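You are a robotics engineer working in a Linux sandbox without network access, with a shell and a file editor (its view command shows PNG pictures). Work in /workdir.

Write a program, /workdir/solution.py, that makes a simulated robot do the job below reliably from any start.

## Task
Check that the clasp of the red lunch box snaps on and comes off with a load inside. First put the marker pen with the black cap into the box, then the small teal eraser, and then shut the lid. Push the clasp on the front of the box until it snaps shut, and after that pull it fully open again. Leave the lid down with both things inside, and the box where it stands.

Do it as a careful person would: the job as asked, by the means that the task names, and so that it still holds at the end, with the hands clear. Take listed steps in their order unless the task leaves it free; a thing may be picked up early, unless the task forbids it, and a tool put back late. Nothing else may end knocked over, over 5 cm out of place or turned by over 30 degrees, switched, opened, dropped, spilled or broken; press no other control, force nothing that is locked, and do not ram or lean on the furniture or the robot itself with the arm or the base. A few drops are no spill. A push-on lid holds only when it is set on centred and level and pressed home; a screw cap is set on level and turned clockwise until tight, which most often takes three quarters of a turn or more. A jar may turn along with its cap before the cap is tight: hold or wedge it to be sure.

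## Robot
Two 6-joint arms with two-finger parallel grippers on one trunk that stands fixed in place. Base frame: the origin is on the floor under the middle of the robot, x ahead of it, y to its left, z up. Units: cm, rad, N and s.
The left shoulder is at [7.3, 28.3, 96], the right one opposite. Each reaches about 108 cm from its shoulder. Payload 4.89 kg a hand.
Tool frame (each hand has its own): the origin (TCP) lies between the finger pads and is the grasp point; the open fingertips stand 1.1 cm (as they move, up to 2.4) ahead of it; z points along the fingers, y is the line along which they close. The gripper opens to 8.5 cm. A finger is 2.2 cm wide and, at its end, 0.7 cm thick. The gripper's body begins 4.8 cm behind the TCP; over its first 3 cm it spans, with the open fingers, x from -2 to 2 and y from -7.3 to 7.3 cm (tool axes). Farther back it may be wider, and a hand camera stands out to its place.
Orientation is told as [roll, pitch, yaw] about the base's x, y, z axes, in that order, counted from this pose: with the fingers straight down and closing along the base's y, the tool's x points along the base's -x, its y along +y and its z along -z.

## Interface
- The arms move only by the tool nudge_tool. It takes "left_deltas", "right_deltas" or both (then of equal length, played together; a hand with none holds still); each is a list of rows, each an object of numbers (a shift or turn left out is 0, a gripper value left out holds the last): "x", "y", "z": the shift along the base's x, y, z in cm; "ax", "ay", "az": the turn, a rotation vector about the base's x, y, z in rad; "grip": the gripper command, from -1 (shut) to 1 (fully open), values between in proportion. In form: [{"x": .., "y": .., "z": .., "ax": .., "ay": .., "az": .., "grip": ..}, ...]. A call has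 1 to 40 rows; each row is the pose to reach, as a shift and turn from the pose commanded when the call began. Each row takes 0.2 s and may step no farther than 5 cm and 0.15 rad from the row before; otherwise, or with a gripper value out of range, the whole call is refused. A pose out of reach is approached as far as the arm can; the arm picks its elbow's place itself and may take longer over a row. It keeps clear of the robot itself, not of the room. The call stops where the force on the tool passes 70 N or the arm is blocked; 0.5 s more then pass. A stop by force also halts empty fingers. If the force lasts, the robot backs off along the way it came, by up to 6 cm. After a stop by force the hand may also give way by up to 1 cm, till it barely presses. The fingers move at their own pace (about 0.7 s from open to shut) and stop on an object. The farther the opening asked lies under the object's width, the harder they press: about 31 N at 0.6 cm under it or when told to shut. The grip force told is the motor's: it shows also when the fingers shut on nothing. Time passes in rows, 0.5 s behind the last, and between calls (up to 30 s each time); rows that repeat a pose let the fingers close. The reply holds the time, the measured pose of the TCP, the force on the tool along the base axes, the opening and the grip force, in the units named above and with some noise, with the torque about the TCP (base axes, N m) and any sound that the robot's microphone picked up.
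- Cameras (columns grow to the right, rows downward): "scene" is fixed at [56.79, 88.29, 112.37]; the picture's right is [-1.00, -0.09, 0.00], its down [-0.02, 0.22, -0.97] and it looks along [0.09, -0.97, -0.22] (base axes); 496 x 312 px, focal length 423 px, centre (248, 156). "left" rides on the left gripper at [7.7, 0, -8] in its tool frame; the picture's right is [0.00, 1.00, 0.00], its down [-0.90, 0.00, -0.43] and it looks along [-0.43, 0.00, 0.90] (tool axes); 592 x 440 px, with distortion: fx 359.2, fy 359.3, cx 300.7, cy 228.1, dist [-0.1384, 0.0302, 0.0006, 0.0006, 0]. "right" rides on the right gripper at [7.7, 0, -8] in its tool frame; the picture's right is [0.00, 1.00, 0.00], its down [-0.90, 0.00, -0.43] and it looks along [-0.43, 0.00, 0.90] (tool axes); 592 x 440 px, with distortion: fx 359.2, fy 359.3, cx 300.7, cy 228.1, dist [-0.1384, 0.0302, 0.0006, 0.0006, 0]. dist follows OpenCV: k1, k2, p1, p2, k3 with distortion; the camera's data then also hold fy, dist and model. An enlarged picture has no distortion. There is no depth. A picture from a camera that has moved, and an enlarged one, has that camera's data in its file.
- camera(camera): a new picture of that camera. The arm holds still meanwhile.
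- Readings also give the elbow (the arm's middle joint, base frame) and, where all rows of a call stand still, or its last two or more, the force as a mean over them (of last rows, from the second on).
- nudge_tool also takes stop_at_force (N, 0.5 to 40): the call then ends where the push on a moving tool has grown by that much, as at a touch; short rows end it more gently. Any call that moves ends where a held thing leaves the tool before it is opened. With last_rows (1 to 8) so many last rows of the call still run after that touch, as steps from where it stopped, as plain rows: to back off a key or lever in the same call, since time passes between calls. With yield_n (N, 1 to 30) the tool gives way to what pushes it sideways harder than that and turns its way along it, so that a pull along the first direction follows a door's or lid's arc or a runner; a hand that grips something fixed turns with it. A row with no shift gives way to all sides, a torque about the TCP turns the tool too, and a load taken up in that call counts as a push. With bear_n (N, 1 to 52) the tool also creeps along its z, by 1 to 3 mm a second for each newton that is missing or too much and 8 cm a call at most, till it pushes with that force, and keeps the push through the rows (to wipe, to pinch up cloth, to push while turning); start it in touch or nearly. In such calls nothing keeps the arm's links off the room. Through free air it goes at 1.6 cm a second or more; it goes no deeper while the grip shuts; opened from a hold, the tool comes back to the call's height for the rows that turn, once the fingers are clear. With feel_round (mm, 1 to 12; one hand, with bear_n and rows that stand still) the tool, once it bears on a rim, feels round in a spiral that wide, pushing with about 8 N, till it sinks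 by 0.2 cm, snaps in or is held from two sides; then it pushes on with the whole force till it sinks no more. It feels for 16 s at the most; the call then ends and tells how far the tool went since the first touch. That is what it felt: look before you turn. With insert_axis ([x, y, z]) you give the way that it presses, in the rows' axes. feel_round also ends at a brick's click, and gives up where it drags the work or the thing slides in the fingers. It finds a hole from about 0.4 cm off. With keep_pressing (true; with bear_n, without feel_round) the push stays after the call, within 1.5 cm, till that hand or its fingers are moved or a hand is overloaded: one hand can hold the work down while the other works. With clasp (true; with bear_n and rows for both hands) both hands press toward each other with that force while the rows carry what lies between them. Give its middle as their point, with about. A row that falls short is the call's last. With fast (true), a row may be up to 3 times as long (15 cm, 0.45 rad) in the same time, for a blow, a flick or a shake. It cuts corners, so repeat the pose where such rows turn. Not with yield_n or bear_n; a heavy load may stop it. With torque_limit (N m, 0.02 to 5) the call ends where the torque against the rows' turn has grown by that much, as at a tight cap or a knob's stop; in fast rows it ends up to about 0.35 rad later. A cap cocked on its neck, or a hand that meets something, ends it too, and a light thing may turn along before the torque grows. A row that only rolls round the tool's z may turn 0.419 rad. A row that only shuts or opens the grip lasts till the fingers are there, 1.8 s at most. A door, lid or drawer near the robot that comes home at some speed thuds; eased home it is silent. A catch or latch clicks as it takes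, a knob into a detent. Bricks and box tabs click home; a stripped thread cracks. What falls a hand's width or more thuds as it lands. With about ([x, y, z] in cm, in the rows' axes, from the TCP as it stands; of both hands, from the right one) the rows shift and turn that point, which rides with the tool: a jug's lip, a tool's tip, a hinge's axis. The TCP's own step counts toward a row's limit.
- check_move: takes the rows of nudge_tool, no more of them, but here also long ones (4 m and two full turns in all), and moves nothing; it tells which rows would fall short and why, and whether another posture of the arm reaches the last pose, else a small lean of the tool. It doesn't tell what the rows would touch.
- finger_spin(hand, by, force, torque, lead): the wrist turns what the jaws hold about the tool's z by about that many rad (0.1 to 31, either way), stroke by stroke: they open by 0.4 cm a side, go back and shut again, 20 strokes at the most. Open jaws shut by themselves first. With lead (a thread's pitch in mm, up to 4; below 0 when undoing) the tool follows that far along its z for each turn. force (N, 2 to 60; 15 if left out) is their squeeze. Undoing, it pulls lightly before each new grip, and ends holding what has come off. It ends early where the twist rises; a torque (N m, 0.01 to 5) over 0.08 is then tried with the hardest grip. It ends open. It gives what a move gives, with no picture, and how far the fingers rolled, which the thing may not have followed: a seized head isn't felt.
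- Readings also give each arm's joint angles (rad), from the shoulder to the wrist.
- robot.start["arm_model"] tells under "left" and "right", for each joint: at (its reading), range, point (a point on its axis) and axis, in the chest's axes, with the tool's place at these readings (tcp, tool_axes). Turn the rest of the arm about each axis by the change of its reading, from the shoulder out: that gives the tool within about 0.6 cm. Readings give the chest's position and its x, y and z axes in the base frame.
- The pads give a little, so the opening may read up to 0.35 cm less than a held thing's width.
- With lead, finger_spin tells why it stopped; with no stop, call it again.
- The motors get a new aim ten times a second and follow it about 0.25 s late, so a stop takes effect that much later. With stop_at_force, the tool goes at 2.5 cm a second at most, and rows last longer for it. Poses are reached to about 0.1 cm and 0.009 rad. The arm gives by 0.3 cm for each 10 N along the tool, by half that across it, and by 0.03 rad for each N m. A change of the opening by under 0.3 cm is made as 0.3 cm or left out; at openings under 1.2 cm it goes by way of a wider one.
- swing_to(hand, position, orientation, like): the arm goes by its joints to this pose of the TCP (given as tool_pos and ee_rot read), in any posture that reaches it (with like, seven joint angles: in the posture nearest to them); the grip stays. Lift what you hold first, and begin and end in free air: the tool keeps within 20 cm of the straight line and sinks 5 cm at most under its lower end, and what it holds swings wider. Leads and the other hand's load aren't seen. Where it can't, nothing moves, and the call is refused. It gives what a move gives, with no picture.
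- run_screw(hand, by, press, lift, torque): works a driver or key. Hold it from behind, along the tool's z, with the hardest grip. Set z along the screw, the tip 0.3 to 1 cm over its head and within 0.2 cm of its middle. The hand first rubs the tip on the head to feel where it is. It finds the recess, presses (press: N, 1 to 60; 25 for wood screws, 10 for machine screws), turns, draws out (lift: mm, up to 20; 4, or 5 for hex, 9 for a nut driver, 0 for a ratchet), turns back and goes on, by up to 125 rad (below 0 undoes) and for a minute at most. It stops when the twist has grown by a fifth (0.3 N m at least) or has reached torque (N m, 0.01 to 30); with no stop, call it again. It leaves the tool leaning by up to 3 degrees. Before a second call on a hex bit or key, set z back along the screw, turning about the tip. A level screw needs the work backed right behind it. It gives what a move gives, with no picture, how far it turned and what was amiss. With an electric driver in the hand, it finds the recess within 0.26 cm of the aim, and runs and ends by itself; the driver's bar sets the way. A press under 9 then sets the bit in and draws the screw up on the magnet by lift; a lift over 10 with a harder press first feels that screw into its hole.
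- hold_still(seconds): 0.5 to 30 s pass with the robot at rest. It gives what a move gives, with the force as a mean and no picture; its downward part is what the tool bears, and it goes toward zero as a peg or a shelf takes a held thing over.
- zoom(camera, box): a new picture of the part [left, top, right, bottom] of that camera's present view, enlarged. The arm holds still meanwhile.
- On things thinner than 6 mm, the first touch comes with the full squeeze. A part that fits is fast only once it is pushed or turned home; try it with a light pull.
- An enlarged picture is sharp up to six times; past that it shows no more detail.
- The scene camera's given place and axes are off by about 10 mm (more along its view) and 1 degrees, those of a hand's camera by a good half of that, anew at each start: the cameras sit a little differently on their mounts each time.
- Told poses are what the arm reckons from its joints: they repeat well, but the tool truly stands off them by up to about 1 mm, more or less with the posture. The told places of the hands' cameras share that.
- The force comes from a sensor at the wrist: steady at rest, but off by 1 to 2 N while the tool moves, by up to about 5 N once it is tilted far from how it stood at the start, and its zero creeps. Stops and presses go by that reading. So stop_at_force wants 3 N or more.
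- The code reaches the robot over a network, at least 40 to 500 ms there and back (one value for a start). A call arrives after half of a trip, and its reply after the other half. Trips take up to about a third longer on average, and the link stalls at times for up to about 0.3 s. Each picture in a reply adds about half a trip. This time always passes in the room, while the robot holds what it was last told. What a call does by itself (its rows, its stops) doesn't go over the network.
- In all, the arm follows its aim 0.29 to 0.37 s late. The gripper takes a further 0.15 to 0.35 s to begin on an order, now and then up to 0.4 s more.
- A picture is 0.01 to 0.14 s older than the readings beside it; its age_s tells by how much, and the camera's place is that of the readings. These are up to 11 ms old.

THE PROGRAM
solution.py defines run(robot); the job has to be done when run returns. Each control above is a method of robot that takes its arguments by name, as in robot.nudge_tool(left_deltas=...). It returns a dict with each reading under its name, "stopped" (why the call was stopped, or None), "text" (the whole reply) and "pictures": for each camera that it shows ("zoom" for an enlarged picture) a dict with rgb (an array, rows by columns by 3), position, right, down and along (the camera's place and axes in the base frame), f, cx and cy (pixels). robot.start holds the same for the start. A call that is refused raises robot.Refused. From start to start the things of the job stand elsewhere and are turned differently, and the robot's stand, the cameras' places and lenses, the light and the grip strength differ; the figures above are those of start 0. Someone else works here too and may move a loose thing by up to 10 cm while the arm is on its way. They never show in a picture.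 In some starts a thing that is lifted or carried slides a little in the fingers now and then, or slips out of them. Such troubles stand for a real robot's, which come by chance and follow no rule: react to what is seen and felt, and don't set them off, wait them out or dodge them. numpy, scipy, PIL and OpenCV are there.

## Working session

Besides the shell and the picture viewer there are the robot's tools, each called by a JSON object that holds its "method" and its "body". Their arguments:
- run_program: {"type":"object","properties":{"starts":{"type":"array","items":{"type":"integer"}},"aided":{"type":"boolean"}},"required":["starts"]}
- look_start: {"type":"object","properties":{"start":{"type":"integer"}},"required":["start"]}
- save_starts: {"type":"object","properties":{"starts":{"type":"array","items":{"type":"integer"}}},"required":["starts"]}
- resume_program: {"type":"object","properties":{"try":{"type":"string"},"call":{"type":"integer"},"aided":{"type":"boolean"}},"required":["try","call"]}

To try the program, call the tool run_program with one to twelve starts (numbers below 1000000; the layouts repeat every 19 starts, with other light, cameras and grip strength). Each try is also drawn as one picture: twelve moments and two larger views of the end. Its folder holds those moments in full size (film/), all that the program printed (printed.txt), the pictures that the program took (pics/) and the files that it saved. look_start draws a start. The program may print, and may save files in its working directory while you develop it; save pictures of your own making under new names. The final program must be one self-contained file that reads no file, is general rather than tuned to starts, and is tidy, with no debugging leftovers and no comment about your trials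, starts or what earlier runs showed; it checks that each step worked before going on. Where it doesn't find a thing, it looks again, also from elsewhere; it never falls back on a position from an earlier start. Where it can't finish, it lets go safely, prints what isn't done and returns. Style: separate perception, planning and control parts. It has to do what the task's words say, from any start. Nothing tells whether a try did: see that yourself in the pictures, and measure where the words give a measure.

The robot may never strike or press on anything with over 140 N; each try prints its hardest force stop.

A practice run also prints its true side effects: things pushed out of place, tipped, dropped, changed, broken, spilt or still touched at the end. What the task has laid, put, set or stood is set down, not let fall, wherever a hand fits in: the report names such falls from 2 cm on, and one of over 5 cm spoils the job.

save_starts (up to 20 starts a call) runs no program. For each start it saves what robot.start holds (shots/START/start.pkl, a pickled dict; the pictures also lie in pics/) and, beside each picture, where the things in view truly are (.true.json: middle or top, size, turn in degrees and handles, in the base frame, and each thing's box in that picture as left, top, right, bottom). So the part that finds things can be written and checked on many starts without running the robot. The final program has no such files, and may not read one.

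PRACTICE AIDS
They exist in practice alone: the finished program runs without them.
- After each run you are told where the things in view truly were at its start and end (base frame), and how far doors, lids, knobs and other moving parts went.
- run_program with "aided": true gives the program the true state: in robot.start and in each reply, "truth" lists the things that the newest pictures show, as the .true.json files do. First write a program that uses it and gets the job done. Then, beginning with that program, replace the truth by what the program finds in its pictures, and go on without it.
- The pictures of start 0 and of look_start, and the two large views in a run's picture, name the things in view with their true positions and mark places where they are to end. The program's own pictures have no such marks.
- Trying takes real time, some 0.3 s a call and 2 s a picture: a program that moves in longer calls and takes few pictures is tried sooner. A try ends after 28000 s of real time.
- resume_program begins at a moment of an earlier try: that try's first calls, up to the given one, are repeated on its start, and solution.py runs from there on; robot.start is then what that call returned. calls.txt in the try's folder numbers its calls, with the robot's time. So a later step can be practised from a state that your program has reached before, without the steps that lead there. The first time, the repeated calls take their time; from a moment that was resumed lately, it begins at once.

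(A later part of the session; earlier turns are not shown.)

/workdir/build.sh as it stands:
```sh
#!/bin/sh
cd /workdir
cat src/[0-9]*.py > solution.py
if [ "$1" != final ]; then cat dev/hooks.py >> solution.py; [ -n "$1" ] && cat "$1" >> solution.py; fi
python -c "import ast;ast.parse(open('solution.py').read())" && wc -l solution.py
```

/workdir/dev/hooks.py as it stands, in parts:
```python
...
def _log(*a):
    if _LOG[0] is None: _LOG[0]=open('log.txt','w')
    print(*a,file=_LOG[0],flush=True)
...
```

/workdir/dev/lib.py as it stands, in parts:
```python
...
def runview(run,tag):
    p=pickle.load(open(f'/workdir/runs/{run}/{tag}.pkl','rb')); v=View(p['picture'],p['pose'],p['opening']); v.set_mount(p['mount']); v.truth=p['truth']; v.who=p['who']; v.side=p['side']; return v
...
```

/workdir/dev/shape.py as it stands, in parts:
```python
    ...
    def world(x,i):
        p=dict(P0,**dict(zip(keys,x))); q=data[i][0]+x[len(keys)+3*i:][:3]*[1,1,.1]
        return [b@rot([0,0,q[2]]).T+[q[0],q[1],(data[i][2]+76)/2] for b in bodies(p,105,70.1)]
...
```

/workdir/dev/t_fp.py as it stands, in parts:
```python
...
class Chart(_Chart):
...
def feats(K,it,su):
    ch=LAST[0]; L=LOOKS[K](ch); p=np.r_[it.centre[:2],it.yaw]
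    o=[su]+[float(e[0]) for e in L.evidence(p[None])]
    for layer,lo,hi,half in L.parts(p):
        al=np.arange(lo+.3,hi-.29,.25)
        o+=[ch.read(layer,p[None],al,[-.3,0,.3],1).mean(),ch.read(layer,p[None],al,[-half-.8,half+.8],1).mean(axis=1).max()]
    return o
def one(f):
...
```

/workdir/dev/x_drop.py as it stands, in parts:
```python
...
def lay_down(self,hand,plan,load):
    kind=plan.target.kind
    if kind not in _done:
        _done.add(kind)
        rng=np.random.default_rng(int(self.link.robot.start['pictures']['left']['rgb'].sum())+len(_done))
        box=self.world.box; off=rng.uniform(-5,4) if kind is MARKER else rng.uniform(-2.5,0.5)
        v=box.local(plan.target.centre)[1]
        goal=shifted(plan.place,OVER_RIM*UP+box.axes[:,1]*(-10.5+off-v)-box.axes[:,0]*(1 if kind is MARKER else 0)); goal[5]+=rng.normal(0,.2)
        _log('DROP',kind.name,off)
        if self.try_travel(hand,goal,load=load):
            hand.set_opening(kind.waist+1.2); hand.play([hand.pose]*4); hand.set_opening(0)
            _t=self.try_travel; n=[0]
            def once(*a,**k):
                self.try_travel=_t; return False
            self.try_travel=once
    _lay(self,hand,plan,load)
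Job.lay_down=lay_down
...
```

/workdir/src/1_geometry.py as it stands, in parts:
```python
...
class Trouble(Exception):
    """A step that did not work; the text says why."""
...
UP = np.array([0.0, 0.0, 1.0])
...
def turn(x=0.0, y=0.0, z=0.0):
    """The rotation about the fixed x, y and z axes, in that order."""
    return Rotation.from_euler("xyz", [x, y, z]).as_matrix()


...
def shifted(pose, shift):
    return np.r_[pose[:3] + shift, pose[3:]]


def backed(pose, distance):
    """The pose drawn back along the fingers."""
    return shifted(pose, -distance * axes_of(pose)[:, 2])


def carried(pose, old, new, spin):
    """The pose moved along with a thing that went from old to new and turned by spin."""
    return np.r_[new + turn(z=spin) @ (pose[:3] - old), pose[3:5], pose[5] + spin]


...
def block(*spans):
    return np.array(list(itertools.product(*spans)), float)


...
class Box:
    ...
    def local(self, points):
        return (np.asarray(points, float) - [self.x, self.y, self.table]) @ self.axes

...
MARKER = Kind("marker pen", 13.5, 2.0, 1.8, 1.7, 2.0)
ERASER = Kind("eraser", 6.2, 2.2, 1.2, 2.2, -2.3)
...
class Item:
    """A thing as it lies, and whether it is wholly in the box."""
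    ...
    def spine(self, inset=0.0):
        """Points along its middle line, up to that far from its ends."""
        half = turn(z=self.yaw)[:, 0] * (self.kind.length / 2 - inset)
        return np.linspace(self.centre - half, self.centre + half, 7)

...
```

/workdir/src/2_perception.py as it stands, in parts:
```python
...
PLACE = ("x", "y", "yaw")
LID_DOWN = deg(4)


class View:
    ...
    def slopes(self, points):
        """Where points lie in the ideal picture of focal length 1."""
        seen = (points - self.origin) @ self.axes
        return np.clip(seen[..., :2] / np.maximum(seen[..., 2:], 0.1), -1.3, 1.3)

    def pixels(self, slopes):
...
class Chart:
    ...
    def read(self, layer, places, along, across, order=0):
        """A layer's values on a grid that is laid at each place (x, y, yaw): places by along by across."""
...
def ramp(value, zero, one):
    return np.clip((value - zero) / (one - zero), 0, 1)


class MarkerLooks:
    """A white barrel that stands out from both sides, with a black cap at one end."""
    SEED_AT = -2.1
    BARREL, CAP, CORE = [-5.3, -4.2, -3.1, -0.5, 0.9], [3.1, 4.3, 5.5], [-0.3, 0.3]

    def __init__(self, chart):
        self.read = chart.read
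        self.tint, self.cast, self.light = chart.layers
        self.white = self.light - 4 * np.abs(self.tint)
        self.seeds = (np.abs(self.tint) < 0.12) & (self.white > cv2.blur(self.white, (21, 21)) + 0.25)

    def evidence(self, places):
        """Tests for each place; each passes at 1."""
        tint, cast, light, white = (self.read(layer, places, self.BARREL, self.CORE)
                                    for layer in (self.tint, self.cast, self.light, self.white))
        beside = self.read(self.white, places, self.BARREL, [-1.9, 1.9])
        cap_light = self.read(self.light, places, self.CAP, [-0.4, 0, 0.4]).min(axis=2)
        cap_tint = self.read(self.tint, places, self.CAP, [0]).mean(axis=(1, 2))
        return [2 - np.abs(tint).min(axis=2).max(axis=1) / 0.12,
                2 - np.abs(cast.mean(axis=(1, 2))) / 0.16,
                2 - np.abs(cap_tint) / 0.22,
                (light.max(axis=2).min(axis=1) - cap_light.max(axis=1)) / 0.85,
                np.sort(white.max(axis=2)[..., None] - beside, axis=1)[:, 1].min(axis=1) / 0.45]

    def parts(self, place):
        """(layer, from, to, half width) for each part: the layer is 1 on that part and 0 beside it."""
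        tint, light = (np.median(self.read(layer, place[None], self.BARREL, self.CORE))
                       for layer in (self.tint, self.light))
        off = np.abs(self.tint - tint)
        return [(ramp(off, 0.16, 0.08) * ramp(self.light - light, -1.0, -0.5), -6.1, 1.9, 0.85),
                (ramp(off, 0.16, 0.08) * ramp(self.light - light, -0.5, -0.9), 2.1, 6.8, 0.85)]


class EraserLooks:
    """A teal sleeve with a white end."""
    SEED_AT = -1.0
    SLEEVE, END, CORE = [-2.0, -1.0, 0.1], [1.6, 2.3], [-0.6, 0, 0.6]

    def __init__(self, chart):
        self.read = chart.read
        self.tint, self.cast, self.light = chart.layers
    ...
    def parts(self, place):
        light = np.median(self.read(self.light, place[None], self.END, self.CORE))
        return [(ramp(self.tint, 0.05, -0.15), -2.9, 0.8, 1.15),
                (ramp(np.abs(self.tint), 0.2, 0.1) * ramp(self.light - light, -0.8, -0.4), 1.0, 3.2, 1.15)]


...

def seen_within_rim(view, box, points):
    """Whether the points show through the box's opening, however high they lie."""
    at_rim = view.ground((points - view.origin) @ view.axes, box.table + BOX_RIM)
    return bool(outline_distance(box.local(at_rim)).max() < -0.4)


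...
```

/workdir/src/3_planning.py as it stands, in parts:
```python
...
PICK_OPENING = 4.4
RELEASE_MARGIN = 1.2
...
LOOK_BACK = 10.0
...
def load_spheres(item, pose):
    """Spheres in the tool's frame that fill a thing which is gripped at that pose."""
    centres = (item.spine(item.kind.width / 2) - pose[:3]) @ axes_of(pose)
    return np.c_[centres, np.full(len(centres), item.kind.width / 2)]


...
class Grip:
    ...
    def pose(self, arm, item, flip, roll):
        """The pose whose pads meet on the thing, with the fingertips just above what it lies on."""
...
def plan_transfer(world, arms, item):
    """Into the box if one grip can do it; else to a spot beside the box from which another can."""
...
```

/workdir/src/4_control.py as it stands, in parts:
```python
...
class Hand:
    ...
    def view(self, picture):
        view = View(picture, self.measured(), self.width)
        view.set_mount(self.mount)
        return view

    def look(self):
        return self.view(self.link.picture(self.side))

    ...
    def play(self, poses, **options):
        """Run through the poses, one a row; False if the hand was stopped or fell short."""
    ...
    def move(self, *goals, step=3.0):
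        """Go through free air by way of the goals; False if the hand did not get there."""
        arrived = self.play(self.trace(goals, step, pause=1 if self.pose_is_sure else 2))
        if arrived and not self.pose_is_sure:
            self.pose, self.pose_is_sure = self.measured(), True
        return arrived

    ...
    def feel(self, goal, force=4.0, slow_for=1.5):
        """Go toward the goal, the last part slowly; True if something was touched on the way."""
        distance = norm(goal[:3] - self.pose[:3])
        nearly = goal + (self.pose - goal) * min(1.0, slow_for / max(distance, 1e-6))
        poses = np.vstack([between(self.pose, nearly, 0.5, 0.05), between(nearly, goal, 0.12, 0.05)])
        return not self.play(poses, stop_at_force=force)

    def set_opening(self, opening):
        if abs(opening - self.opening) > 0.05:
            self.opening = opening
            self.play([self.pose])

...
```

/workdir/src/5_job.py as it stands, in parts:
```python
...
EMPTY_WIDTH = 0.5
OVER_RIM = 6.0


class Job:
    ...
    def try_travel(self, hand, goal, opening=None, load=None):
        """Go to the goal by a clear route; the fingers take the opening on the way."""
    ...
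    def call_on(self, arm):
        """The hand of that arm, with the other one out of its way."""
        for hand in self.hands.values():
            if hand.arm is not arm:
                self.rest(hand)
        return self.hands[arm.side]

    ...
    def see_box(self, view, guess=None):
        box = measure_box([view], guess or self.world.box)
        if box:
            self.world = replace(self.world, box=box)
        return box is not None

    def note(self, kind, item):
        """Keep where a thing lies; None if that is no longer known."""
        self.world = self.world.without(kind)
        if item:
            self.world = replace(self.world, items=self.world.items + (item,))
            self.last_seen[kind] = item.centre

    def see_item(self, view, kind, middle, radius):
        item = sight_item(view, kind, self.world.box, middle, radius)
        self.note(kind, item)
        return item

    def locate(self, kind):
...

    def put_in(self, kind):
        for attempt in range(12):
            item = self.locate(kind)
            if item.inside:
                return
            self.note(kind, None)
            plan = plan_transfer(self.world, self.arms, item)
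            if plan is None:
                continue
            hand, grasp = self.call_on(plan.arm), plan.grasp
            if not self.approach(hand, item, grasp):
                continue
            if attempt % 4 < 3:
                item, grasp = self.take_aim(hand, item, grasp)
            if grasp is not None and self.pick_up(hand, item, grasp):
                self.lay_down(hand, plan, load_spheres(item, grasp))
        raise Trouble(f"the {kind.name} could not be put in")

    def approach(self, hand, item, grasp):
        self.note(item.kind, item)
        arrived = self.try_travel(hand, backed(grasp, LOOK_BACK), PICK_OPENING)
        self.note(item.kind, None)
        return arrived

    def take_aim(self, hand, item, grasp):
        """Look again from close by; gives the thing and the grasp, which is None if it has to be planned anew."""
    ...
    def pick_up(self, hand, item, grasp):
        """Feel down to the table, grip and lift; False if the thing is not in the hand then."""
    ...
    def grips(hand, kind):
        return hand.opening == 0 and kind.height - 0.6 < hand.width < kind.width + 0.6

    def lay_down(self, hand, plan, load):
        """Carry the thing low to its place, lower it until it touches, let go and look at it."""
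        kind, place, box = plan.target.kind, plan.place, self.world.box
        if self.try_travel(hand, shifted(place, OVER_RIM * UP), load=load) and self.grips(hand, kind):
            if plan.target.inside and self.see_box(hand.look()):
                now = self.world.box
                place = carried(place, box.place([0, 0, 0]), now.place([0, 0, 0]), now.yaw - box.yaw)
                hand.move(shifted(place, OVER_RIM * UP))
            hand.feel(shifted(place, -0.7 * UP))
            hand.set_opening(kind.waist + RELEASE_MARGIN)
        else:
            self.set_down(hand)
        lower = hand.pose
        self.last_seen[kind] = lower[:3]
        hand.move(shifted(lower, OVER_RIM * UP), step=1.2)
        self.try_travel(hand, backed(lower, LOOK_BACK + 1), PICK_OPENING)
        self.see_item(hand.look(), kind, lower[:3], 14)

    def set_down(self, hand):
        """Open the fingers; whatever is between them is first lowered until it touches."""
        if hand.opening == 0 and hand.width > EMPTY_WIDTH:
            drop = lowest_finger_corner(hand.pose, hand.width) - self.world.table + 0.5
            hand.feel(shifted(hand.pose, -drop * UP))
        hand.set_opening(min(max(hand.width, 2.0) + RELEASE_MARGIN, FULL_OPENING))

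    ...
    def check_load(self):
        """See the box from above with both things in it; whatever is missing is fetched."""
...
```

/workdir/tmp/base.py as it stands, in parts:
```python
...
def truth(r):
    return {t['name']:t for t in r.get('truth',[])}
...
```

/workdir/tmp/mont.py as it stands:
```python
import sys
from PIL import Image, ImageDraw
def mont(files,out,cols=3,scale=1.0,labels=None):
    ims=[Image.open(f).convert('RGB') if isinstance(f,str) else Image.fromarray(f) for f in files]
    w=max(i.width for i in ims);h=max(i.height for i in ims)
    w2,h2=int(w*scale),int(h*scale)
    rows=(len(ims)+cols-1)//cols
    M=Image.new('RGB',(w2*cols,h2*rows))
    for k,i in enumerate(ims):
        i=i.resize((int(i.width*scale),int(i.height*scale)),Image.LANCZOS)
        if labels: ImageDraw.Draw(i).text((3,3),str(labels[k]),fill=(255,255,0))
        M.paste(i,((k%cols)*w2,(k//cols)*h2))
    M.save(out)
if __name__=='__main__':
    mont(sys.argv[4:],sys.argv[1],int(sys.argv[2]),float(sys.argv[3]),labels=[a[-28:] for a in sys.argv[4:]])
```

```bash
cd /workdir && python dev/events.py '023*'; python dev/t_items.py '023*'; python dev/t_fp.py '023*'
```

```text
023_start87 push 0 pull 0 
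023_start88 push 0 pull 0 35:feel<pick_up era moved [1.1, -5.2, 0.0] tilt0 tcpz79
023_start89 push 0 pull 0 46:move<lay_dow era SLIP [-4.7, 20.8, -3.0] tilt0 tcpz85; 67:feel<pick_up mar moved [3.5, 4.7, 0.0] tilt3 tcpz80
023_start90 push 0 pull 0 40:move<lay_dow era SLIP [-2.3, 6.2, -3.0] tilt0 tcpz83
023_start91 push 0 pull 0 22:feel<pick_up mar moved [-7.7, 2.2, 0.0] tilt0 tcpz80
023_start93 push 0 pull 0 
marker pen table 56 missed 0 |err| pct50/95/100 [[0.2, 0.53, 4.36], [0.16, 0.43, 0.58], [1.24, 7.96, 179.49]] sure min/5% [1.47 1.56]
    023_start88 v057l _v<look<views_of 1.9 [0.06 0.58 8.  ]
    023_start88 v059l _v<look<views_of 1.95 [-0.15  0.41  7.24]
    023_start89 v022r _v<look<take_aim 1.47 [ 0.79  0.16 -1.27]
    023_start89 v035r _v<look<lay_down 1.96 [-0.15  0.   -6.49]
    023_start89 v065l _v<look<take_aim 1.98 [ 0.23 -0.27 -6.49]
    023_start91 v044l _v<look<lay_down 1.94 [ 0.37 -0.22 -7.96]
    023_start91 v065l _v<look<views_of 1.93 [ 0.19 -0.05 -7.45]
    023_start91 v069l _v<look<views_of 1.92 [  -4.36    0.14 -179.49]
    023_start91 v074l _v<look<take_aim 1.94 [ 0.33 -0.27 -7.96]
marker pen inbox 14 missed 1 |err| pct50/95/100 [[0.15, 0.41, 0.5], [0.09, 0.28, 0.32], [0.69, 1.51, 1.51]] sure min/5% [1.35 1.54]
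    023_start91 v103l _v<look<lay_down 0.0 None
eraser table 58 missed 3 |err| pct50/95/100 [[0.19, 0.44, 0.61], [0.14, 0.38, 0.42], [2.0, 7.66, 8.23]] sure min/5% [1.54 1.67]
    023_start87 v047l _v<look<views_of 1.99 [ 0.19 -0.23 -7.11]
    023_start87 v053l _v<look<views_of 1.98 [ 0.44 -0.38 -8.23]
    023_start87 v057l _v<look<views_of 1.99 [ 0.33 -0.31 -7.66]
    023_start87 v059l _v<look<take_aim 1.99 [ 0.51 -0.29 -7.66]
    023_start88 v067l _v<look<take_aim 0.0 None
    023_start89 v022r _v<look<take_aim 0.0 None
    023_start89 v050l _v<look<lay_down 0.0 None
    023_start91 v061l _v<look<views_of 1.94 [ 0.29 -0.23 -6.34]
    023_start91 v067l _v<look<views_of 1.93 [ 0.39 -0.33 -8.  ]
    023_start91 v069l _v<look<views_of 1.95 [ 0.29 -0.23 -6.34]
    023_start91 v071l _v<look<views_of 1.94 [ 0.26 -0.3  -6.89]
eraser inbox 12 missed 0 |err| pct50/95/100 [[0.11, 0.31, 0.36], [0.13, 0.29, 0.29], [0.72, 1.26, 1.44]] sure min/5% [1.89 1.89]
182 views
marker pen true 69
[[1.34 1.69 1.88 1.86 1.24 1.07 0.97 0.   0.45 0.  ]
 [1.46 1.74 1.89 1.87 1.3  1.29 0.98 0.   0.53 0.  ]
 [1.6  1.82 1.9  1.88 1.41 1.53 0.99 0.   0.79 0.  ]
 [1.9  1.95 1.95 1.96 1.8  2.11 1.   0.29 0.99 0.59]
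 [1.96 1.97 2.   2.   2.13 4.58 1.   0.86 1.   1.  ]
 [1.98 1.99 2.   2.   2.19 5.12 1.   0.94 1.   1.  ]]
false 9
[1.65 1.79 1.55 1.68 1.15 3.31 1.   0.38 0.9  0.43] 023_start90 v075l [105.77  25.42]
[1.54 1.76 1.65 1.92 0.49 1.46 0.81 0.44 0.98 1.  ] 023_start90 v090l [54.84 25.16]
[1.53 1.63 1.55 1.77 0.52 2.85 0.92 0.12 0.88 1.  ] 023_start90 v049l [105.62  25.98]
[1.51 1.11 1.27 1.92 1.25 1.25 0.92 0.28 1.   1.  ] 023_start90 v096l [48.96 23.28]
[1.42 1.82 1.63 1.95 0.93 0.76 0.96 0.85 0.88 0.98] 023_start90 v071l [56.82 27.47]
[1.39 1.76 1.53 1.76 1.08 3.35 0.98 0.2  0.94 1.  ] 023_start88 v057l [110.9   31.06]
[1.23 1.53 1.29 1.59 0.88 0.32 1.   0.61 0.16 0.  ] 023_start89 v089l [62.56 58.68]
[1.06 1.48 1.42 1.34 0.8  1.04 1.   0.72 0.06 0.01] 023_start93 v055l [46.05 51.63]
[1.05 1.31 0.89 1.99 1.2  1.02 1.   0.84 1.   1.  ] 023_start90 v044l [ 43.04 -13.94]
eraser true 67
[[1.53 1.58 1.81 1.84 0.84 1.59 0.83 0.   1.   0.  ]
 [1.56 1.62 1.81 1.85 0.99 1.83 0.86 0.   1.   0.  ]
 [1.69 1.89 1.83 1.88 1.23 2.   0.88 0.   1.   0.  ]
 [1.93 2.42 1.93 1.96 2.37 2.67 0.92 0.43 1.   0.3 ]
 [1.99 2.89 1.98 2.   2.93 6.52 0.98 0.5  1.   0.88]
 [2.   3.01 1.99 2.   3.12 6.55 1.   0.57 1.   0.96]]
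false 0
```

```bash
cd /workdir && cp src/2_perception.py tmp/2_perception.bak && python - <<'E'
import re
s=open('src/2_perception.py').read()
a=s.index('class MarkerLooks:'); b=s.index('def seen_within_rim')
new='''class MarkerLooks:
    """A white barrel with a black cap at one end; both stand out from what lies beside them."""
    SEED_AT = -2.1
    BARREL, CAP, CORE, FLANKS = [-5.3, -4.2, -3.1, -0.5, 0.9], [3.1, 4.3, 5.5], [-0.3, 0.3], [-1.9, 1.9]

    def __init__(self, chart):
        self.read = chart.read
        self.tint, self.cast, self.light = chart.layers
        self.white, self.black = (sign * self.light - 4 * np.abs(self.tint) for sign in (1, -1))
        self.seeds = (np.abs(self.tint) < 0.12) & (self.white > cv2.blur(self.white, (21, 21)) + 0.25)
        self.parts = [(self.white, -6.1, 1.9, 0.85), (self.black, 2.1, 6.8, 0.85)]

    def evidence(self, places):
        """Tests for each place; each passes at 1."""
        tint, cast, light, white = (self.read(layer, places, self.BARREL, self.CORE)
                                    for layer in (self.tint, self.cast, self.light, self.white))
        cap_tint, cap_light, black = (self.read(layer, places, self.CAP, [-0.4, 0, 0.4])
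                                      for layer in (self.tint, self.light, self.black))
        whiter = white.max(axis=2, keepdims=True) - self.read(self.white, places, self.BARREL, self.FLANKS)
        blacker = black.max(axis=2, keepdims=True) - self.read(self.black, places, self.CAP, self.FLANKS)
        return [2 - np.abs(tint).min(axis=2).max(axis=1) / 0.12,
                2 - np.abs(cast.mean(axis=(1, 2))) / 0.16,
                2 - np.abs(cap_tint.mean(axis=(1, 2))) / 0.22,
                (light.max(axis=2).min(axis=1) - cap_light.min(axis=2).max(axis=1)) / 0.85,
                np.sort(whiter, axis=1)[:, 1].min(axis=1) / 0.45,
                np.sort(blacker, axis=1)[:, 1].min(axis=1) / 0.3]


class EraserLooks:
    """A teal sleeve with a white end."""
    SEED_AT = -1.0
    SLEEVE, END, CORE, FLANKS = [-2.0, -1.0, 0.1], [1.6, 2.3], [-0.6, 0, 0.6], [-2.1, 2.1]

    def __init__(self, chart):
        self.read = chart.read
        self.tint, self.cast, self.light = chart.layers
        self.seeds = (self.tint < -0.15) & (self.cast > -0.15)
        self.parts = [(-self.tint, -2.9, 0.8, 1.15), (self.light - 4 * np.abs(self.tint), 1.0, 3.2, 1.15)]

    def evidence(self, places):
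        tint = self.read(self.tint, places, self.SLEEVE, self.CORE).min(axis=2)
        beside = self.read(self.tint, places, self.SLEEVE, self.FLANKS).mean(axis=1).min(axis=1)
        cast, light = (self.read(layer, places, self.SLEEVE, self.CORE).mean(axis=(1, 2))
                       for layer in (self.cast, self.light))
        end_tint, end_light = (self.read(layer, places, self.END, self.CORE).mean(axis=(1, 2))
                               for layer in (self.tint, self.light))
        return [-tint.max(axis=1) / 0.15, 2 - np.abs(cast) / 0.16, 2 - np.abs(end_tint) / 0.12,
                (end_light - light) / 0.25, (beside - tint.mean(axis=1)) / 0.15]


LOOKS = {MARKER: MarkerLooks, ERASER: EraserLooks}


def fit_parts(chart, parts, places):
    """The place at which the parts are best covered, and least is covered beside them.

    A part is (layer, from, to, half width); its layer is higher on it than beside it.  The first of the
    places tells by how much, and the search starts from all of them.
    """
    covers = []
    for layer, low, high, half in parts:
        along, flanks = np.arange(low, high + 0.01, 0.25), [-half - 0.8, half + 0.8]
        on = np.median(chart.read(layer, places[:1], along, [-0.3, 0, 0.3]))
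        gap = max(on - np.median(chart.read(layer, places[:1], along, flanks), axis=1).max(), 0.1)
        cover = cv2.GaussianBlur(ramp(layer, on - 0.65 * gap, on - 0.3 * gap), (0, 0), 1.0)
        covers += [(cover, along, np.linspace(-half, half, 7), 1), (cover, along, flanks, -0.6)]
    for scale in (0.3, 0.15, 0.06, 0):
        place = places[np.argmax(sum(weight * chart.read(cover, places, along, across, order=1).mean(axis=2).sum(axis=1)
                                     for cover, along, across, weight in covers))]
        places = place + scale * block(*[range(-2, 3)] * 3) * [1, 1, 1 / parts[-1][2]]
    return place


def find_item(view, kind, table, middle, radius):
    """The thing of that kind within about radius of middle and how sure that is (1 and more), or (None, 0)."""
    height = table + kind.height / 2
    chart = Chart(view, middle, radius + kind.length / 2, height)
    looks = LOOKS[kind](chart)
    seeds = np.argwhere((looks.seeds & chart.seen)[::2, ::2]) * 2 * chart.CELL + chart.corner
    if not len(seeds):
        return None, 0.0
    seeds = seeds[::len(seeds) // 2500 + 1]
    places = np.vstack([np.c_[seeds - looks.SEED_AT * turn(z=yaw)[:2, 0], np.full(len(seeds), yaw)]
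                        for yaw in deg(np.arange(0, 360, 5))])

    def in_view(candidates, share):
        along = np.linspace(-share, share, 4) * kind.length / 2
        return chart.read(chart.seen, candidates, along, [0]).all(axis=(1, 2))

    sureness = np.min(looks.evidence(places), axis=0) * in_view(places, 0.8)
    likely = np.count_nonzero(sureness >= max(1, 0.7 * sureness.max()))
    if not likely:
        return None, 0.0
    place = fit_parts(chart, looks.parts, places[np.argsort(-sureness)[:likely]])
    if not in_view(place[None], 1.0)[0]:
        return None, 0.0
    centre, axes = np.r_[place[:2], height], turn(z=place[2])
    slant = (centre - view.origin) @ axes / (view.origin[2] - height)
    return Item(kind, centre - axes @ (slant * SEEN_ABOVE_MIDDLE), float(place[2])), float(sureness.max())


'''
s=s[:a]+new+s[b:]
s=s.replace('LID_DOWN = deg(4)\n','LID_DOWN = deg(4)\nSEEN_ABOVE_MIDDLE = np.array([0.6, 0.2, 0.0])\n')
open('src/2_perception.py','w').write(s)
t=open('dev/t_fp.py').read()
a=t.index("    for layer,lo,hi,half in L.parts(p):"); b=t.index("    return o")
t=t[:a]+t[b:]
open('dev/t_fp.py','w').write(t)
E
python dev/t_items.py '023*'; python dev/t_items.py '015*' '019*' '021*' '022*'; python dev/t_fp.py '015*' '019*' '021*' '022*' '023*'
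```

```text
marker pen table 56 missed 0 |err| pct50/95/100 [[0.08, 0.19, 3.9], [0.13, 0.33, 0.44], [1.25, 5.14, 177.53]] sure min/5% [1.45 1.54]
    023_start89 v022r _v<look<take_aim 1.47 [  -3.9     0.04 -177.53]
    023_start91 v067l _v<look<views_of 1.91 [-0.04 -0.07 -6.26]
    023_start93 v062l _v<look<take_aim 1.88 [ 0.12 -0.08 -9.02]
marker pen inbox 14 missed 1 |err| pct50/95/100 [[0.06, 0.16, 0.17], [0.12, 0.27, 0.32], [0.74, 1.86, 2.01]] sure min/5% [1.35 1.51]
    023_start91 v103l _v<look<lay_down 0.0 None
eraser table 58 missed 3 |err| pct50/95/100 [[0.05, 0.19, 0.69], [0.06, 0.22, 0.27], [0.93, 4.07, 5.69]] sure min/5% [1.54 1.67]
    023_start88 v067l _v<look<take_aim 0.0 None
    023_start89 v022r _v<look<take_aim 0.0 None
    023_start89 v050l _v<look<lay_down 0.0 None
eraser inbox 12 missed 0 |err| pct50/95/100 [[0.09, 0.16, 0.17], [0.13, 0.29, 0.35], [0.55, 1.61, 2.0]] sure min/5% [1.89 1.89]
marker pen table 63 missed 0 |err| pct50/95/100 [[0.07, 0.19, 0.29], [0.1, 0.21, 0.27], [0.98, 2.02, 2.24]] sure min/5% [1.46 1.65]
marker pen inbox 108 missed 10 |err| pct50/95/100 [[0.07, 0.18, 0.24], [0.1, 0.24, 0.28], [0.74, 1.51, 1.76]] sure min/5% [1.2  1.51]
    019_start39 v058r _v<look<lay_down 0.0 None
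    019_start44 v049l _v<look<lay_down 0.0 None
    019_start56 v048r _v<look<take_aim 0.0 None
    019_start56 v054r _v<look<take_aim 0.0 None
    019_start56 v060r _v<look<take_aim 0.0 None
    019_start56 v077r _v<look<lay_down 0.0 None
    022_start71 v049r _v<look<lay_down 0.0 None
    022_start75 v051r _v<look<take_aim 0.0 None
    022_start75 v057r _v<look<take_aim 0.0 None
    022_start75 v074r _v<look<lay_down 0.0 None
eraser table 93 missed 1 |err| pct50/95/100 [[0.08, 0.29, 0.35], [0.03, 0.15, 0.31], [0.5, 1.63, 6.0]] sure min/5% [1.78 1.86]
    019_start45 v022r _v<look<take_aim 1.93 [-0.12 -0.   -6.  ]
    019_start46 v034l _v<look<views_of 0.0 None
eraser inbox 72 missed 0 |err| pct50/95/100 [[0.06, 0.23, 0.25], [0.07, 0.2, 0.31], [0.63, 1.7, 2.3]] sure min/5% [1.51 1.8 ]
1080 views
marker pen true 232
[[ 1.2   1.29  1.58  1.37  0.    1.26 -0.1 ]
 [ 1.36  1.54  1.73  1.57  0.95  1.41  0.79]
 [ 1.56  1.69  1.79  1.66  1.37  1.61  1.77]
 [ 1.81  1.92  1.95  1.87  1.84  3.71  5.97]
 [ 1.95  1.99  2.    1.99  2.28  4.94  7.51]
 [ 1.99  2.    2.    2.    2.44  6.54  9.19]]
false 8
[ 1.48  1.5   1.5   1.54  0.8   2.3  -1.25] 021_start61 v034r [101.6   17.75]
[1.34 1.79 1.54 1.67 1.22 3.52 1.68] 023_start90 v075l [105.5   25.31]
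[ 1.33  1.59  1.61  1.13  0.56  2.45 -0.17] 023_start88 v057l [107.96  29.42]
[1.18 1.54 1.4  1.67 0.98 1.85 2.19] 023_start89 v089l [62.67 58.36]
[1.12 1.33 1.25 1.3  1.03 0.53 2.02] 023_start93 v032r [50.97 45.53]
[ 1.05 -1.96  1.97  1.9   1.42  1.43  1.56] 015_start14 v049r [59.55 19.59]
[1.01 1.37 0.96 1.87 1.23 0.42 1.74] 022_start67 v031l [61.66  3.06]
[ 1.01  0.45  1.35  1.99  1.05  0.67 -0.59] 015_start17 v062r [51.52 19.22]
eraser true 255
[[ 1.03  0.01  1.57  0.31 -0.8   1.65]
 [ 1.52  1.13  1.63  0.7   0.79  1.86]
 [ 1.7   1.76  1.81  1.32  1.26  2.13]
 [ 1.94  2.34  1.94  1.94  2.49  4.57]
 [ 1.99  2.94  1.99  2.    3.09  6.4 ]
 [ 2.    3.17  2.    2.    3.56  6.98]]
false 0
```

```bash
cd /workdir && cat > dev/show_fp.py <<'E'
exec(open('/workdir/dev/lib.py').read())
from PIL import Image
ims=[]
for a in sys.argv[1:]:
    run,tag,k=a.split('/'); v=runview(run,tag); K=MARKER if k=='m' else ERASER; c=np.array(v.truth[K.name]['centre'])
    it,su=find_item(v,K,76+0.4*(c[2]-K.height/2>76.2),c+[3,-2,0],14); im=v.rgb.copy()
    if it:
        px=v.pixels(v.slopes(it.spine())).astype(int)
        for p in px: cv2.circle(im,tuple(map(int,p)),2,(0,255,0),1)
        cv2.circle(im,tuple(map(int,px[-1])),5,(255,255,0),1)
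    x,y=v.pixels(v.slopes(c)).astype(int); im=np.pad(im,((130,130),(130,130),(0,0)))[y:y+260,x:x+260]
    ims.append(cv2.resize(im,None,fx=1.5,fy=1.5))
while len(ims)%4: ims.append(ims[0]*0)
Image.fromarray(np.vstack([np.hstack(ims[i:i+4]) for i in range(0,len(ims),4)]).astype('uint8')).save('/workdir/tmp/a.png')
E
python dev/show_fp.py 023_start89/v022r/m 023_start93/v062l/m 023_start91/v067l/m 023_start91/v103l/m 023_start88/v067l/e 023_start89/v050l/e 019_start45/v022r/e 019_start46/v034l/e
```

```text
(no output)
```

View /workdir/tmp/a.png

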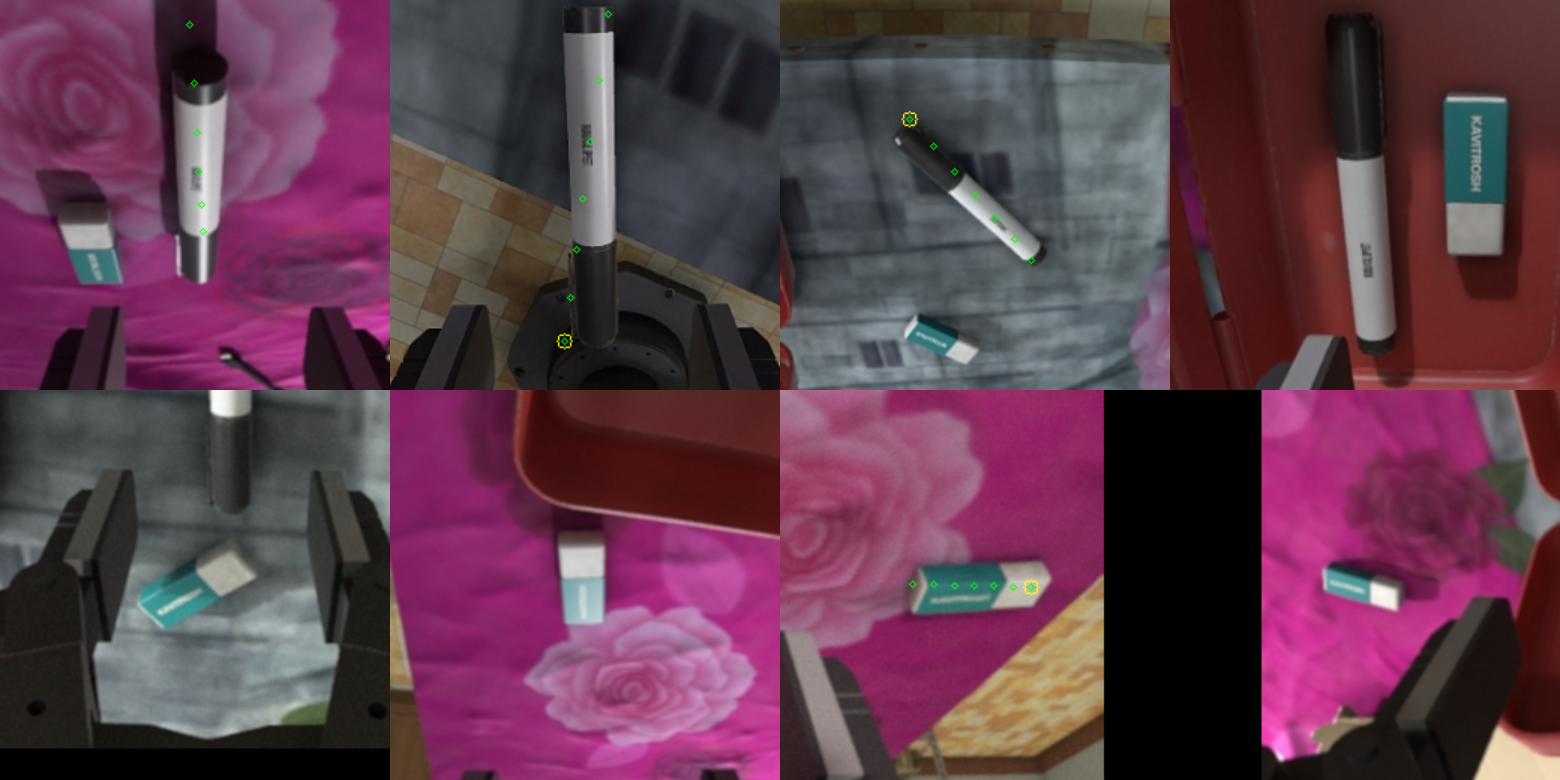

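```bash
cd /workdir && python - <<'E'
exec(open('/workdir/dev/lib.py').read())
for a in ['023_start89/v022r/m','023_start89/v050l/e','019_start45/v022r/e','022_start75/v051r/e','023_start91/v069l/m']:
    run,tag,k=a.split('/'); v=runview(run,tag); K=MARKER if k=='m' else ERASER; t=v.truth[K.name]; c=np.array(t['centre'])
    it=Item(K,c,deg(t['yaw'])); sp=it.spine()
    ch=Chart(v,c,14,c[2]); L=LOOKS[K](ch)
    print(a,np.degrees(v.pose[3:]),(norm(sp-v.origin,axis=1)/(v.origin[2]-c[2]))[[0,3,6]])
    ax=turn(z=it.yaw)[:2,0]
    for flip,offs in((0,(0,.5,1)),(np.pi,(-3.5,-4,-4.5))):
        for o in offs: print('   ',flip,o,np.ravel(L.evidence(np.r_[c[:2]+o*ax,it.yaw+flip][None])))
E
```

```text
023_start89/v022r/m [  0.17 -34.09 -91.39] [1.35 1.76 2.23]
    0 0 [1.95 1.95 1.95 0.85 3.17 7.2 ]
    0 0.5 [1.96 1.96 1.95 1.5  3.39 7.37]
    0 1 [1.98 1.97 1.94 1.53 2.94 7.38]
    3.141592653589793 -3.5 [1.97 1.97 0.77 1.88 3.27 3.59]
    3.141592653589793 -4 [1.97 1.96 0.84 1.62 3.39 3.23]
    3.141592653589793 -4.5 [1.95 1.95 0.89 0.95 2.56 2.79]
023_start89/v050l/e [  0.46 -34.43 -79.3 ] [1.63 1.51 1.39]
    0 0 [0.57 1.92 1.98 0.62 3.78]
    0 0.5 [0.48 1.95 1.91 0.14 4.28]
    0 1 [ 0.    1.95  1.3  -1.43  4.09]
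    3.141592653589793 -3.5 [-0.96  1.65  0.2  -0.96  2.37]
    3.141592653589793 -4 [-1.1   1.57  0.23 -1.1   1.55]
    3.141592653589793 -4.5 [-1.08  1.34  0.13 -0.97  0.92]
019_start45/v022r/e [ -0.11 -21.08  97.52] [1.83 1.92 2.02]
    0 0 [2.44 1.93 1.95 2.91 2.22]
    0 0.5 [2.47 1.94 1.87 3.12 3.28]
    0 1 [2.35 1.93 1.79 2.91 2.23]
    3.141592653589793 -3.5 [-1.25  1.79 -0.18  0.81  2.49]
    3.141592653589793 -4 [-1.5   1.75 -0.42  0.42  1.61]
    3.141592653589793 -4.5 [-1.63  1.47 -0.56  0.42  1.3 ]
022_start75/v051r/e [  0.11 -34.09  53.92] [1.61 1.81 2.01]
    0 0 [2.54 1.92 0.46 0.82 5.72]
    0 0.5 [3.28 1.91 1.9  2.45 6.12]
    0 1 [3.12 1.91 1.92 2.63 5.98]
    3.141592653589793 -3.5 [-0.37  1.99 -1.86 -1.56  3.73]
    3.141592653589793 -4 [-2.86  1.43 -2.04 -0.63  2.55]
    3.141592653589793 -4.5 [-2.76  1.46 -2.17 -1.01  1.7 ]
023_start91/v069l/m [-0.17 11.52 28.48] [1.05 1.01 1.05]
    0 0 [1.91 1.99 1.96 1.71 2.03 3.05]
    0 0.5 [1.91 1.99 1.96 1.75 1.76 2.64]
    0 1 [1.91 1.98 1.96 0.77 1.44 2.9 ]
    3.141592653589793 -3.5 [1.91 1.99 1.86 1.41 2.04 0.62]
    3.141592653589793 -4 [1.9  1.99 1.82 1.42 2.07 0.48]
    3.141592653589793 -4.5 [1.92 1.99 1.79 1.41 2.05 0.21]
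```

```bash
cd /workdir && python - <<'E'
s=open('src/2_perception.py').read()
s=s.replace("2 - np.abs(cap_tint.mean(axis=(1, 2))) / 0.22,","2 - np.abs(cap_tint).min(axis=2).max(axis=1) / 0.18,")
s=s.replace("self.parts = [(self.white, -6.1, 1.9, 0.85), (self.black, 2.1, 6.8, 0.85)]","self.parts = [(self.white, -6.1, 1.9, 0.85, 1.0), (self.black, 2.1, 6.8, 0.85, 0.35)]")
s=s.replace("self.parts = [(-self.tint, -2.9, 0.8, 1.15), (self.light - 4 * np.abs(self.tint), 1.0, 3.2, 1.15)]","self.parts = [(-self.tint, -2.9, 0.8, 1.15, 1.0), (self.light - 4 * np.abs(self.tint), 1.0, 3.2, 1.15, 1.0)]")
s=s.replace("""    A part is (layer, from, to, half width); its layer is higher on it than beside it.  The first of the
    places tells by how much, and the search starts from all of them.""","""    A part is (layer, from, to, half width, weight); its layer is higher on it than beside it.  The first of
    the places tells by how much, and the search starts from all of them.""")
s=s.replace("for layer, low, high, half in parts:","for layer, low, high, half, weight in parts:")
s=s.replace("np.linspace(-half, half, 7), 1), (cover, along, flanks, -0.6)]","np.linspace(-half, half, 7), weight), (cover, along, flanks, -0.6 * weight)]")
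open('src/2_perception.py','w').write(s)
E
python dev/t_items.py '023*'; python dev/t_items.py '015*' '019*' '021*' '022*' | grep -v None; python dev/t_fp.py '015*' '019*' '021*' '022*' '023*' | head -18
```

```text
marker pen table 56 missed 0 |err| pct50/95/100 [[0.07, 0.18, 0.22], [0.13, 0.35, 0.41], [0.98, 3.13, 7.0]] sure min/5% [1.47 1.56]
    023_start93 v062l _v<look<take_aim 1.88 [-0.06  0.01 -7.  ]
marker pen inbox 14 missed 1 |err| pct50/95/100 [[0.06, 0.15, 0.17], [0.12, 0.26, 0.29], [0.74, 1.51, 1.51]] sure min/5% [1.35 1.58]
    023_start91 v103l _v<look<lay_down 0.0 None
eraser table 58 missed 3 |err| pct50/95/100 [[0.05, 0.19, 0.69], [0.06, 0.22, 0.27], [0.93, 4.07, 5.69]] sure min/5% [1.54 1.67]
    023_start88 v067l _v<look<take_aim 0.0 None
    023_start89 v022r _v<look<take_aim 0.0 None
    023_start89 v050l _v<look<lay_down 0.0 None
eraser inbox 12 missed 0 |err| pct50/95/100 [[0.09, 0.16, 0.17], [0.13, 0.29, 0.35], [0.55, 1.61, 2.0]] sure min/5% [1.89 1.89]
marker pen table 63 missed 0 |err| pct50/95/100 [[0.07, 0.2, 0.29], [0.1, 0.22, 0.27], [0.77, 1.74, 2.02]] sure min/5% [1.46 1.65]
marker pen inbox 108 missed 10 |err| pct50/95/100 [[0.06, 0.21, 0.3], [0.1, 0.24, 0.29], [0.51, 1.3, 1.77]] sure min/5% [1.2  1.55]
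eraser table 93 missed 1 |err| pct50/95/100 [[0.08, 0.29, 0.35], [0.03, 0.15, 0.31], [0.5, 1.63, 6.0]] sure min/5% [1.78 1.86]
    019_start45 v022r _v<look<take_aim 1.93 [-0.12 -0.   -6.  ]
eraser inbox 72 missed 0 |err| pct50/95/100 [[0.06, 0.23, 0.25], [0.07, 0.2, 0.31], [0.63, 1.7, 2.3]] sure min/5% [1.51 1.8 ]
1080 views
marker pen true 232
[[ 1.2   1.29  1.58  1.43 -0.07  1.35  0.16]
 [ 1.38  1.54  1.73  1.62  0.97  1.44  0.58]
 [ 1.59  1.69  1.79  1.72  1.37  1.61  1.81]
 [ 1.87  1.92  1.95  1.93  1.83  3.74  5.94]
 [ 1.96  1.98  2.    1.98  2.25  4.93  7.55]
 [ 1.99  2.    2.    2.    2.44  6.54  9.41]]
false 9
[ 1.4   1.58  1.49  1.37  1.2   2.29 -5.75] 021_start61 v034r [101.78  17.74]
[1.34 1.78 1.54 1.53 1.37 3.5  0.72] 023_start90 v075l [105.41  25.16]
[ 1.33  1.65  1.59  0.39  0.52  2.57 -4.17] 023_start88 v057l [107.87  29.14]
[1.19 1.08 1.42 1.84 0.96 0.9  1.43] 022_start74 v050r [52.34 19.49]
[ 1.18  1.54  1.36  1.65  0.97  1.78 -0.07] 023_start89 v089l [62.59 58.33]
[ 1.1   1.04  1.19  1.08  0.04  0.39 -0.63] 023_start93 v032r [50.   44.28]
[ 1.05 -1.94  1.94  1.95  1.39  1.43  2.54] 015_start14 v049r [59.66 19.59]
[1.01 1.37 0.96 1.7  0.9  0.5  0.81] 022_start67 v031l [61.78  3.02]
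[ 1.01  1.08  1.42  1.87  1.23  1.32 -0.66] 015_start17 v062r [51.81 19.37]
```

```bash
cd /workdir && python - <<'E'
s=open('src/5_job.py').read()
old=s[s.index("    def put_in(self, kind):"):s.index("    def approach(self")]
new='''    def put_in(self, kind):
        """A thing that fell into the box is taken up once more and set down, if the fingers can get at it."""
        laid = False
        for attempt in range(PUT_ATTEMPTS):
            item = self.locate(kind)
            if item.inside and (laid or attempt >= PUT_ATTEMPTS / 2):
                return
            plan = plan_transfer(self.world, self.arms, item)
            if item.inside and plan is None:
                return
            self.note(kind, None)
            if plan is None:
                continue
            hand, grasp = self.call_on(plan.arm), plan.grasp
            if not self.approach(hand, item, grasp):
                continue
            if attempt % 4 < 3:
                item, grasp = self.take_aim(hand, item, grasp)
            if grasp is not None and self.pick_up(hand, item, grasp):
                laid = self.lay_down(hand, plan, load_spheres(item, grasp))
        raise Trouble(f"the {kind.name} could not be put in")

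'''
s=s.replace(old,new)
old=s[s.index("    def lay_down(self"):s.index("    def set_down(self")]
new='''    def lay_down(self, hand, plan, load):
        """Carry the thing low, lower it until it touches, let go and look at it; False if it was lost on the way."""
        kind, place, box = plan.target.kind, plan.place, self.world.box
        laid = self.try_travel(hand, shifted(place, OVER_RIM * UP), load=load) and self.grips(hand, kind)
        if laid:
            if plan.target.inside and self.see_box(hand.look()):
                now = self.world.box
                place = carried(place, box.place([0, 0, 0]), now.place([0, 0, 0]), now.yaw - box.yaw)
                hand.move(shifted(place, OVER_RIM * UP))
            hand.feel(shifted(place, -0.7 * UP))
            laid = self.grips(hand, kind) and hand.pose[2] - place[2] < 1.5
            hand.set_opening(kind.waist + RELEASE_MARGIN)
        else:
            self.set_down(hand)
        lower = hand.pose
        self.last_seen[kind] = lower[:3]
        hand.move(shifted(lower, OVER_RIM * UP), step=1.2)
        self.try_travel(hand, backed(lower, LOOK_BACK + 1), PICK_OPENING)
        self.see_item(hand.look(), kind, lower[:3], 14)
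        return laid

'''
s=s.replace(old,new)
s=s.replace("OVER_RIM = 6.0\n","OVER_RIM = 6.0\nPUT_ATTEMPTS = 16\n")
open('src/5_job.py','w').write(s)
E
cat > dev/x_dropin.py <<'E'

_lay=Job.lay_down; _done=set()
def lay_down(self,hand,plan,load):
    kind=plan.target.kind
    if kind not in _done:
        _done.add(kind)
        rng=np.random.default_rng(int(self.link.robot.start['pictures']['left']['rgb'].sum())+len(_done))
        box=self.world.box; u,v,_=box.local(plan.target.centre)
        off=np.array([rng.uniform(-3,3)-u,(rng.uniform(-3,1) if kind is MARKER else rng.uniform(-7,0))-v,0])
        goal=shifted(plan.place,OVER_RIM*UP+box.axes@off); goal[5]+=rng.normal(0,.2)
        _log('DROP',kind.name,off)
        if self.try_travel(hand,goal,load=load):
            hand.set_opening(kind.waist+1.2); hand.play([hand.pose]*4); hand.set_opening(0)
            _t=self.try_travel
            def once(*a,**k):
                self.try_travel=_t; return False
            self.try_travel=once
    return _lay(self,hand,plan,load)
Job.lay_down=lay_down
def _stop(self): self.check_load(); raise Trouble('end of test')
Job.shut_lid=_stop
E
sed -i 's/^    _lay(self,hand,plan,load)/    return _lay(self,hand,plan,load)/' dev/x_drop.py
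./build.sh dev/x_dropin.py; cat dev/t_plan2.py
```

```text
1689 solution.py
exec(open('/workdir/dev/lib.py').read())
from multiprocessing import Pool
def items(T): return [Item(k,np.array(T[k.name]['centre']),deg(T[k.name]['yaw'])) for k in(MARKER,ERASER)]
def one(seed):
    rng=np.random.default_rng(seed); s=seed%19
    S=pickle.load(open(f'shots/{s}/start.pkl','rb')); T=truths(s); box=truebox(T); arms=[Arm(S,h) for h in('left','right')]
    I=items(T); k=rng.integers(2); it=I[k]
    others=(I[1],) if k==0 else (Item(MARKER,box.place([2,0,1.3]),box.yaw+np.pi/2),)
    while True:
        if MODE=='moved':
            a=rng.uniform(0,7); c=it.centre+rng.uniform(3,10)*np.array([np.cos(a),np.sin(a),0]); yaw=it.yaw+rng.uniform(-.5,.5)
        else:
            sh=rng.uniform(0.1,1); c=it.centre+sh*(box.place([0,0,it.kind.height/2])-it.centre)+[*rng.normal(0,1.5,2),0]
            yaw=it.yaw+sh*wrap(box.yaw+np.pi/2-it.yaw,np.pi)+rng.normal(0,.3)
        n=Item(it.kind,c,yaw); pts=n.spine(1)
        if box.distance(pts).min()>it.kind.width/2 and outline_distance(box.local(pts)).min()>0 and min(o.distance(pts).min() for o in others)>1.1: break
    W=World(76.,box,others+(n,)); t=time.time(); p=plan_transfer(W,arms,n); t=time.time()-t
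    res='none'
    if p:
        w=W.without(n.kind); L=load_spheres(n,p.grasp)
        r1=plan_route(W,p.arm,p.arm.rest(),backed(p.grasp,LOOK_BACK),PICK_OPENING)
        r2=plan_route(w,p.arm,lift_pose(w,p.arm,n,p.grasp),shifted(p.place,6*UP),n.kind.waist,L)
        res=('direct' if p.target.inside else 'relay')+('' if r1 else ' NOR1')+('' if r2 else ' NOR2')
    return s,n.kind.name,res,box.local(c)[:2].round(1),round(np.degrees(wrap(yaw-box.yaw,np.pi))),round(box.distance(pts).min()-it.kind.width/2,1),round(min(o.distance(pts).min() for o in others)-it.kind.width/2,1),round(t,1)
MODE=sys.argv[1]
with Pool(2) as p: R=p.map(one,range(int(sys.argv[2])))
import collections
print(collections.Counter((r[1],r[2]) for r in R),max(r[-1] for r in R))
for r in R:
    if r[2]!='direct': print(*r)
```

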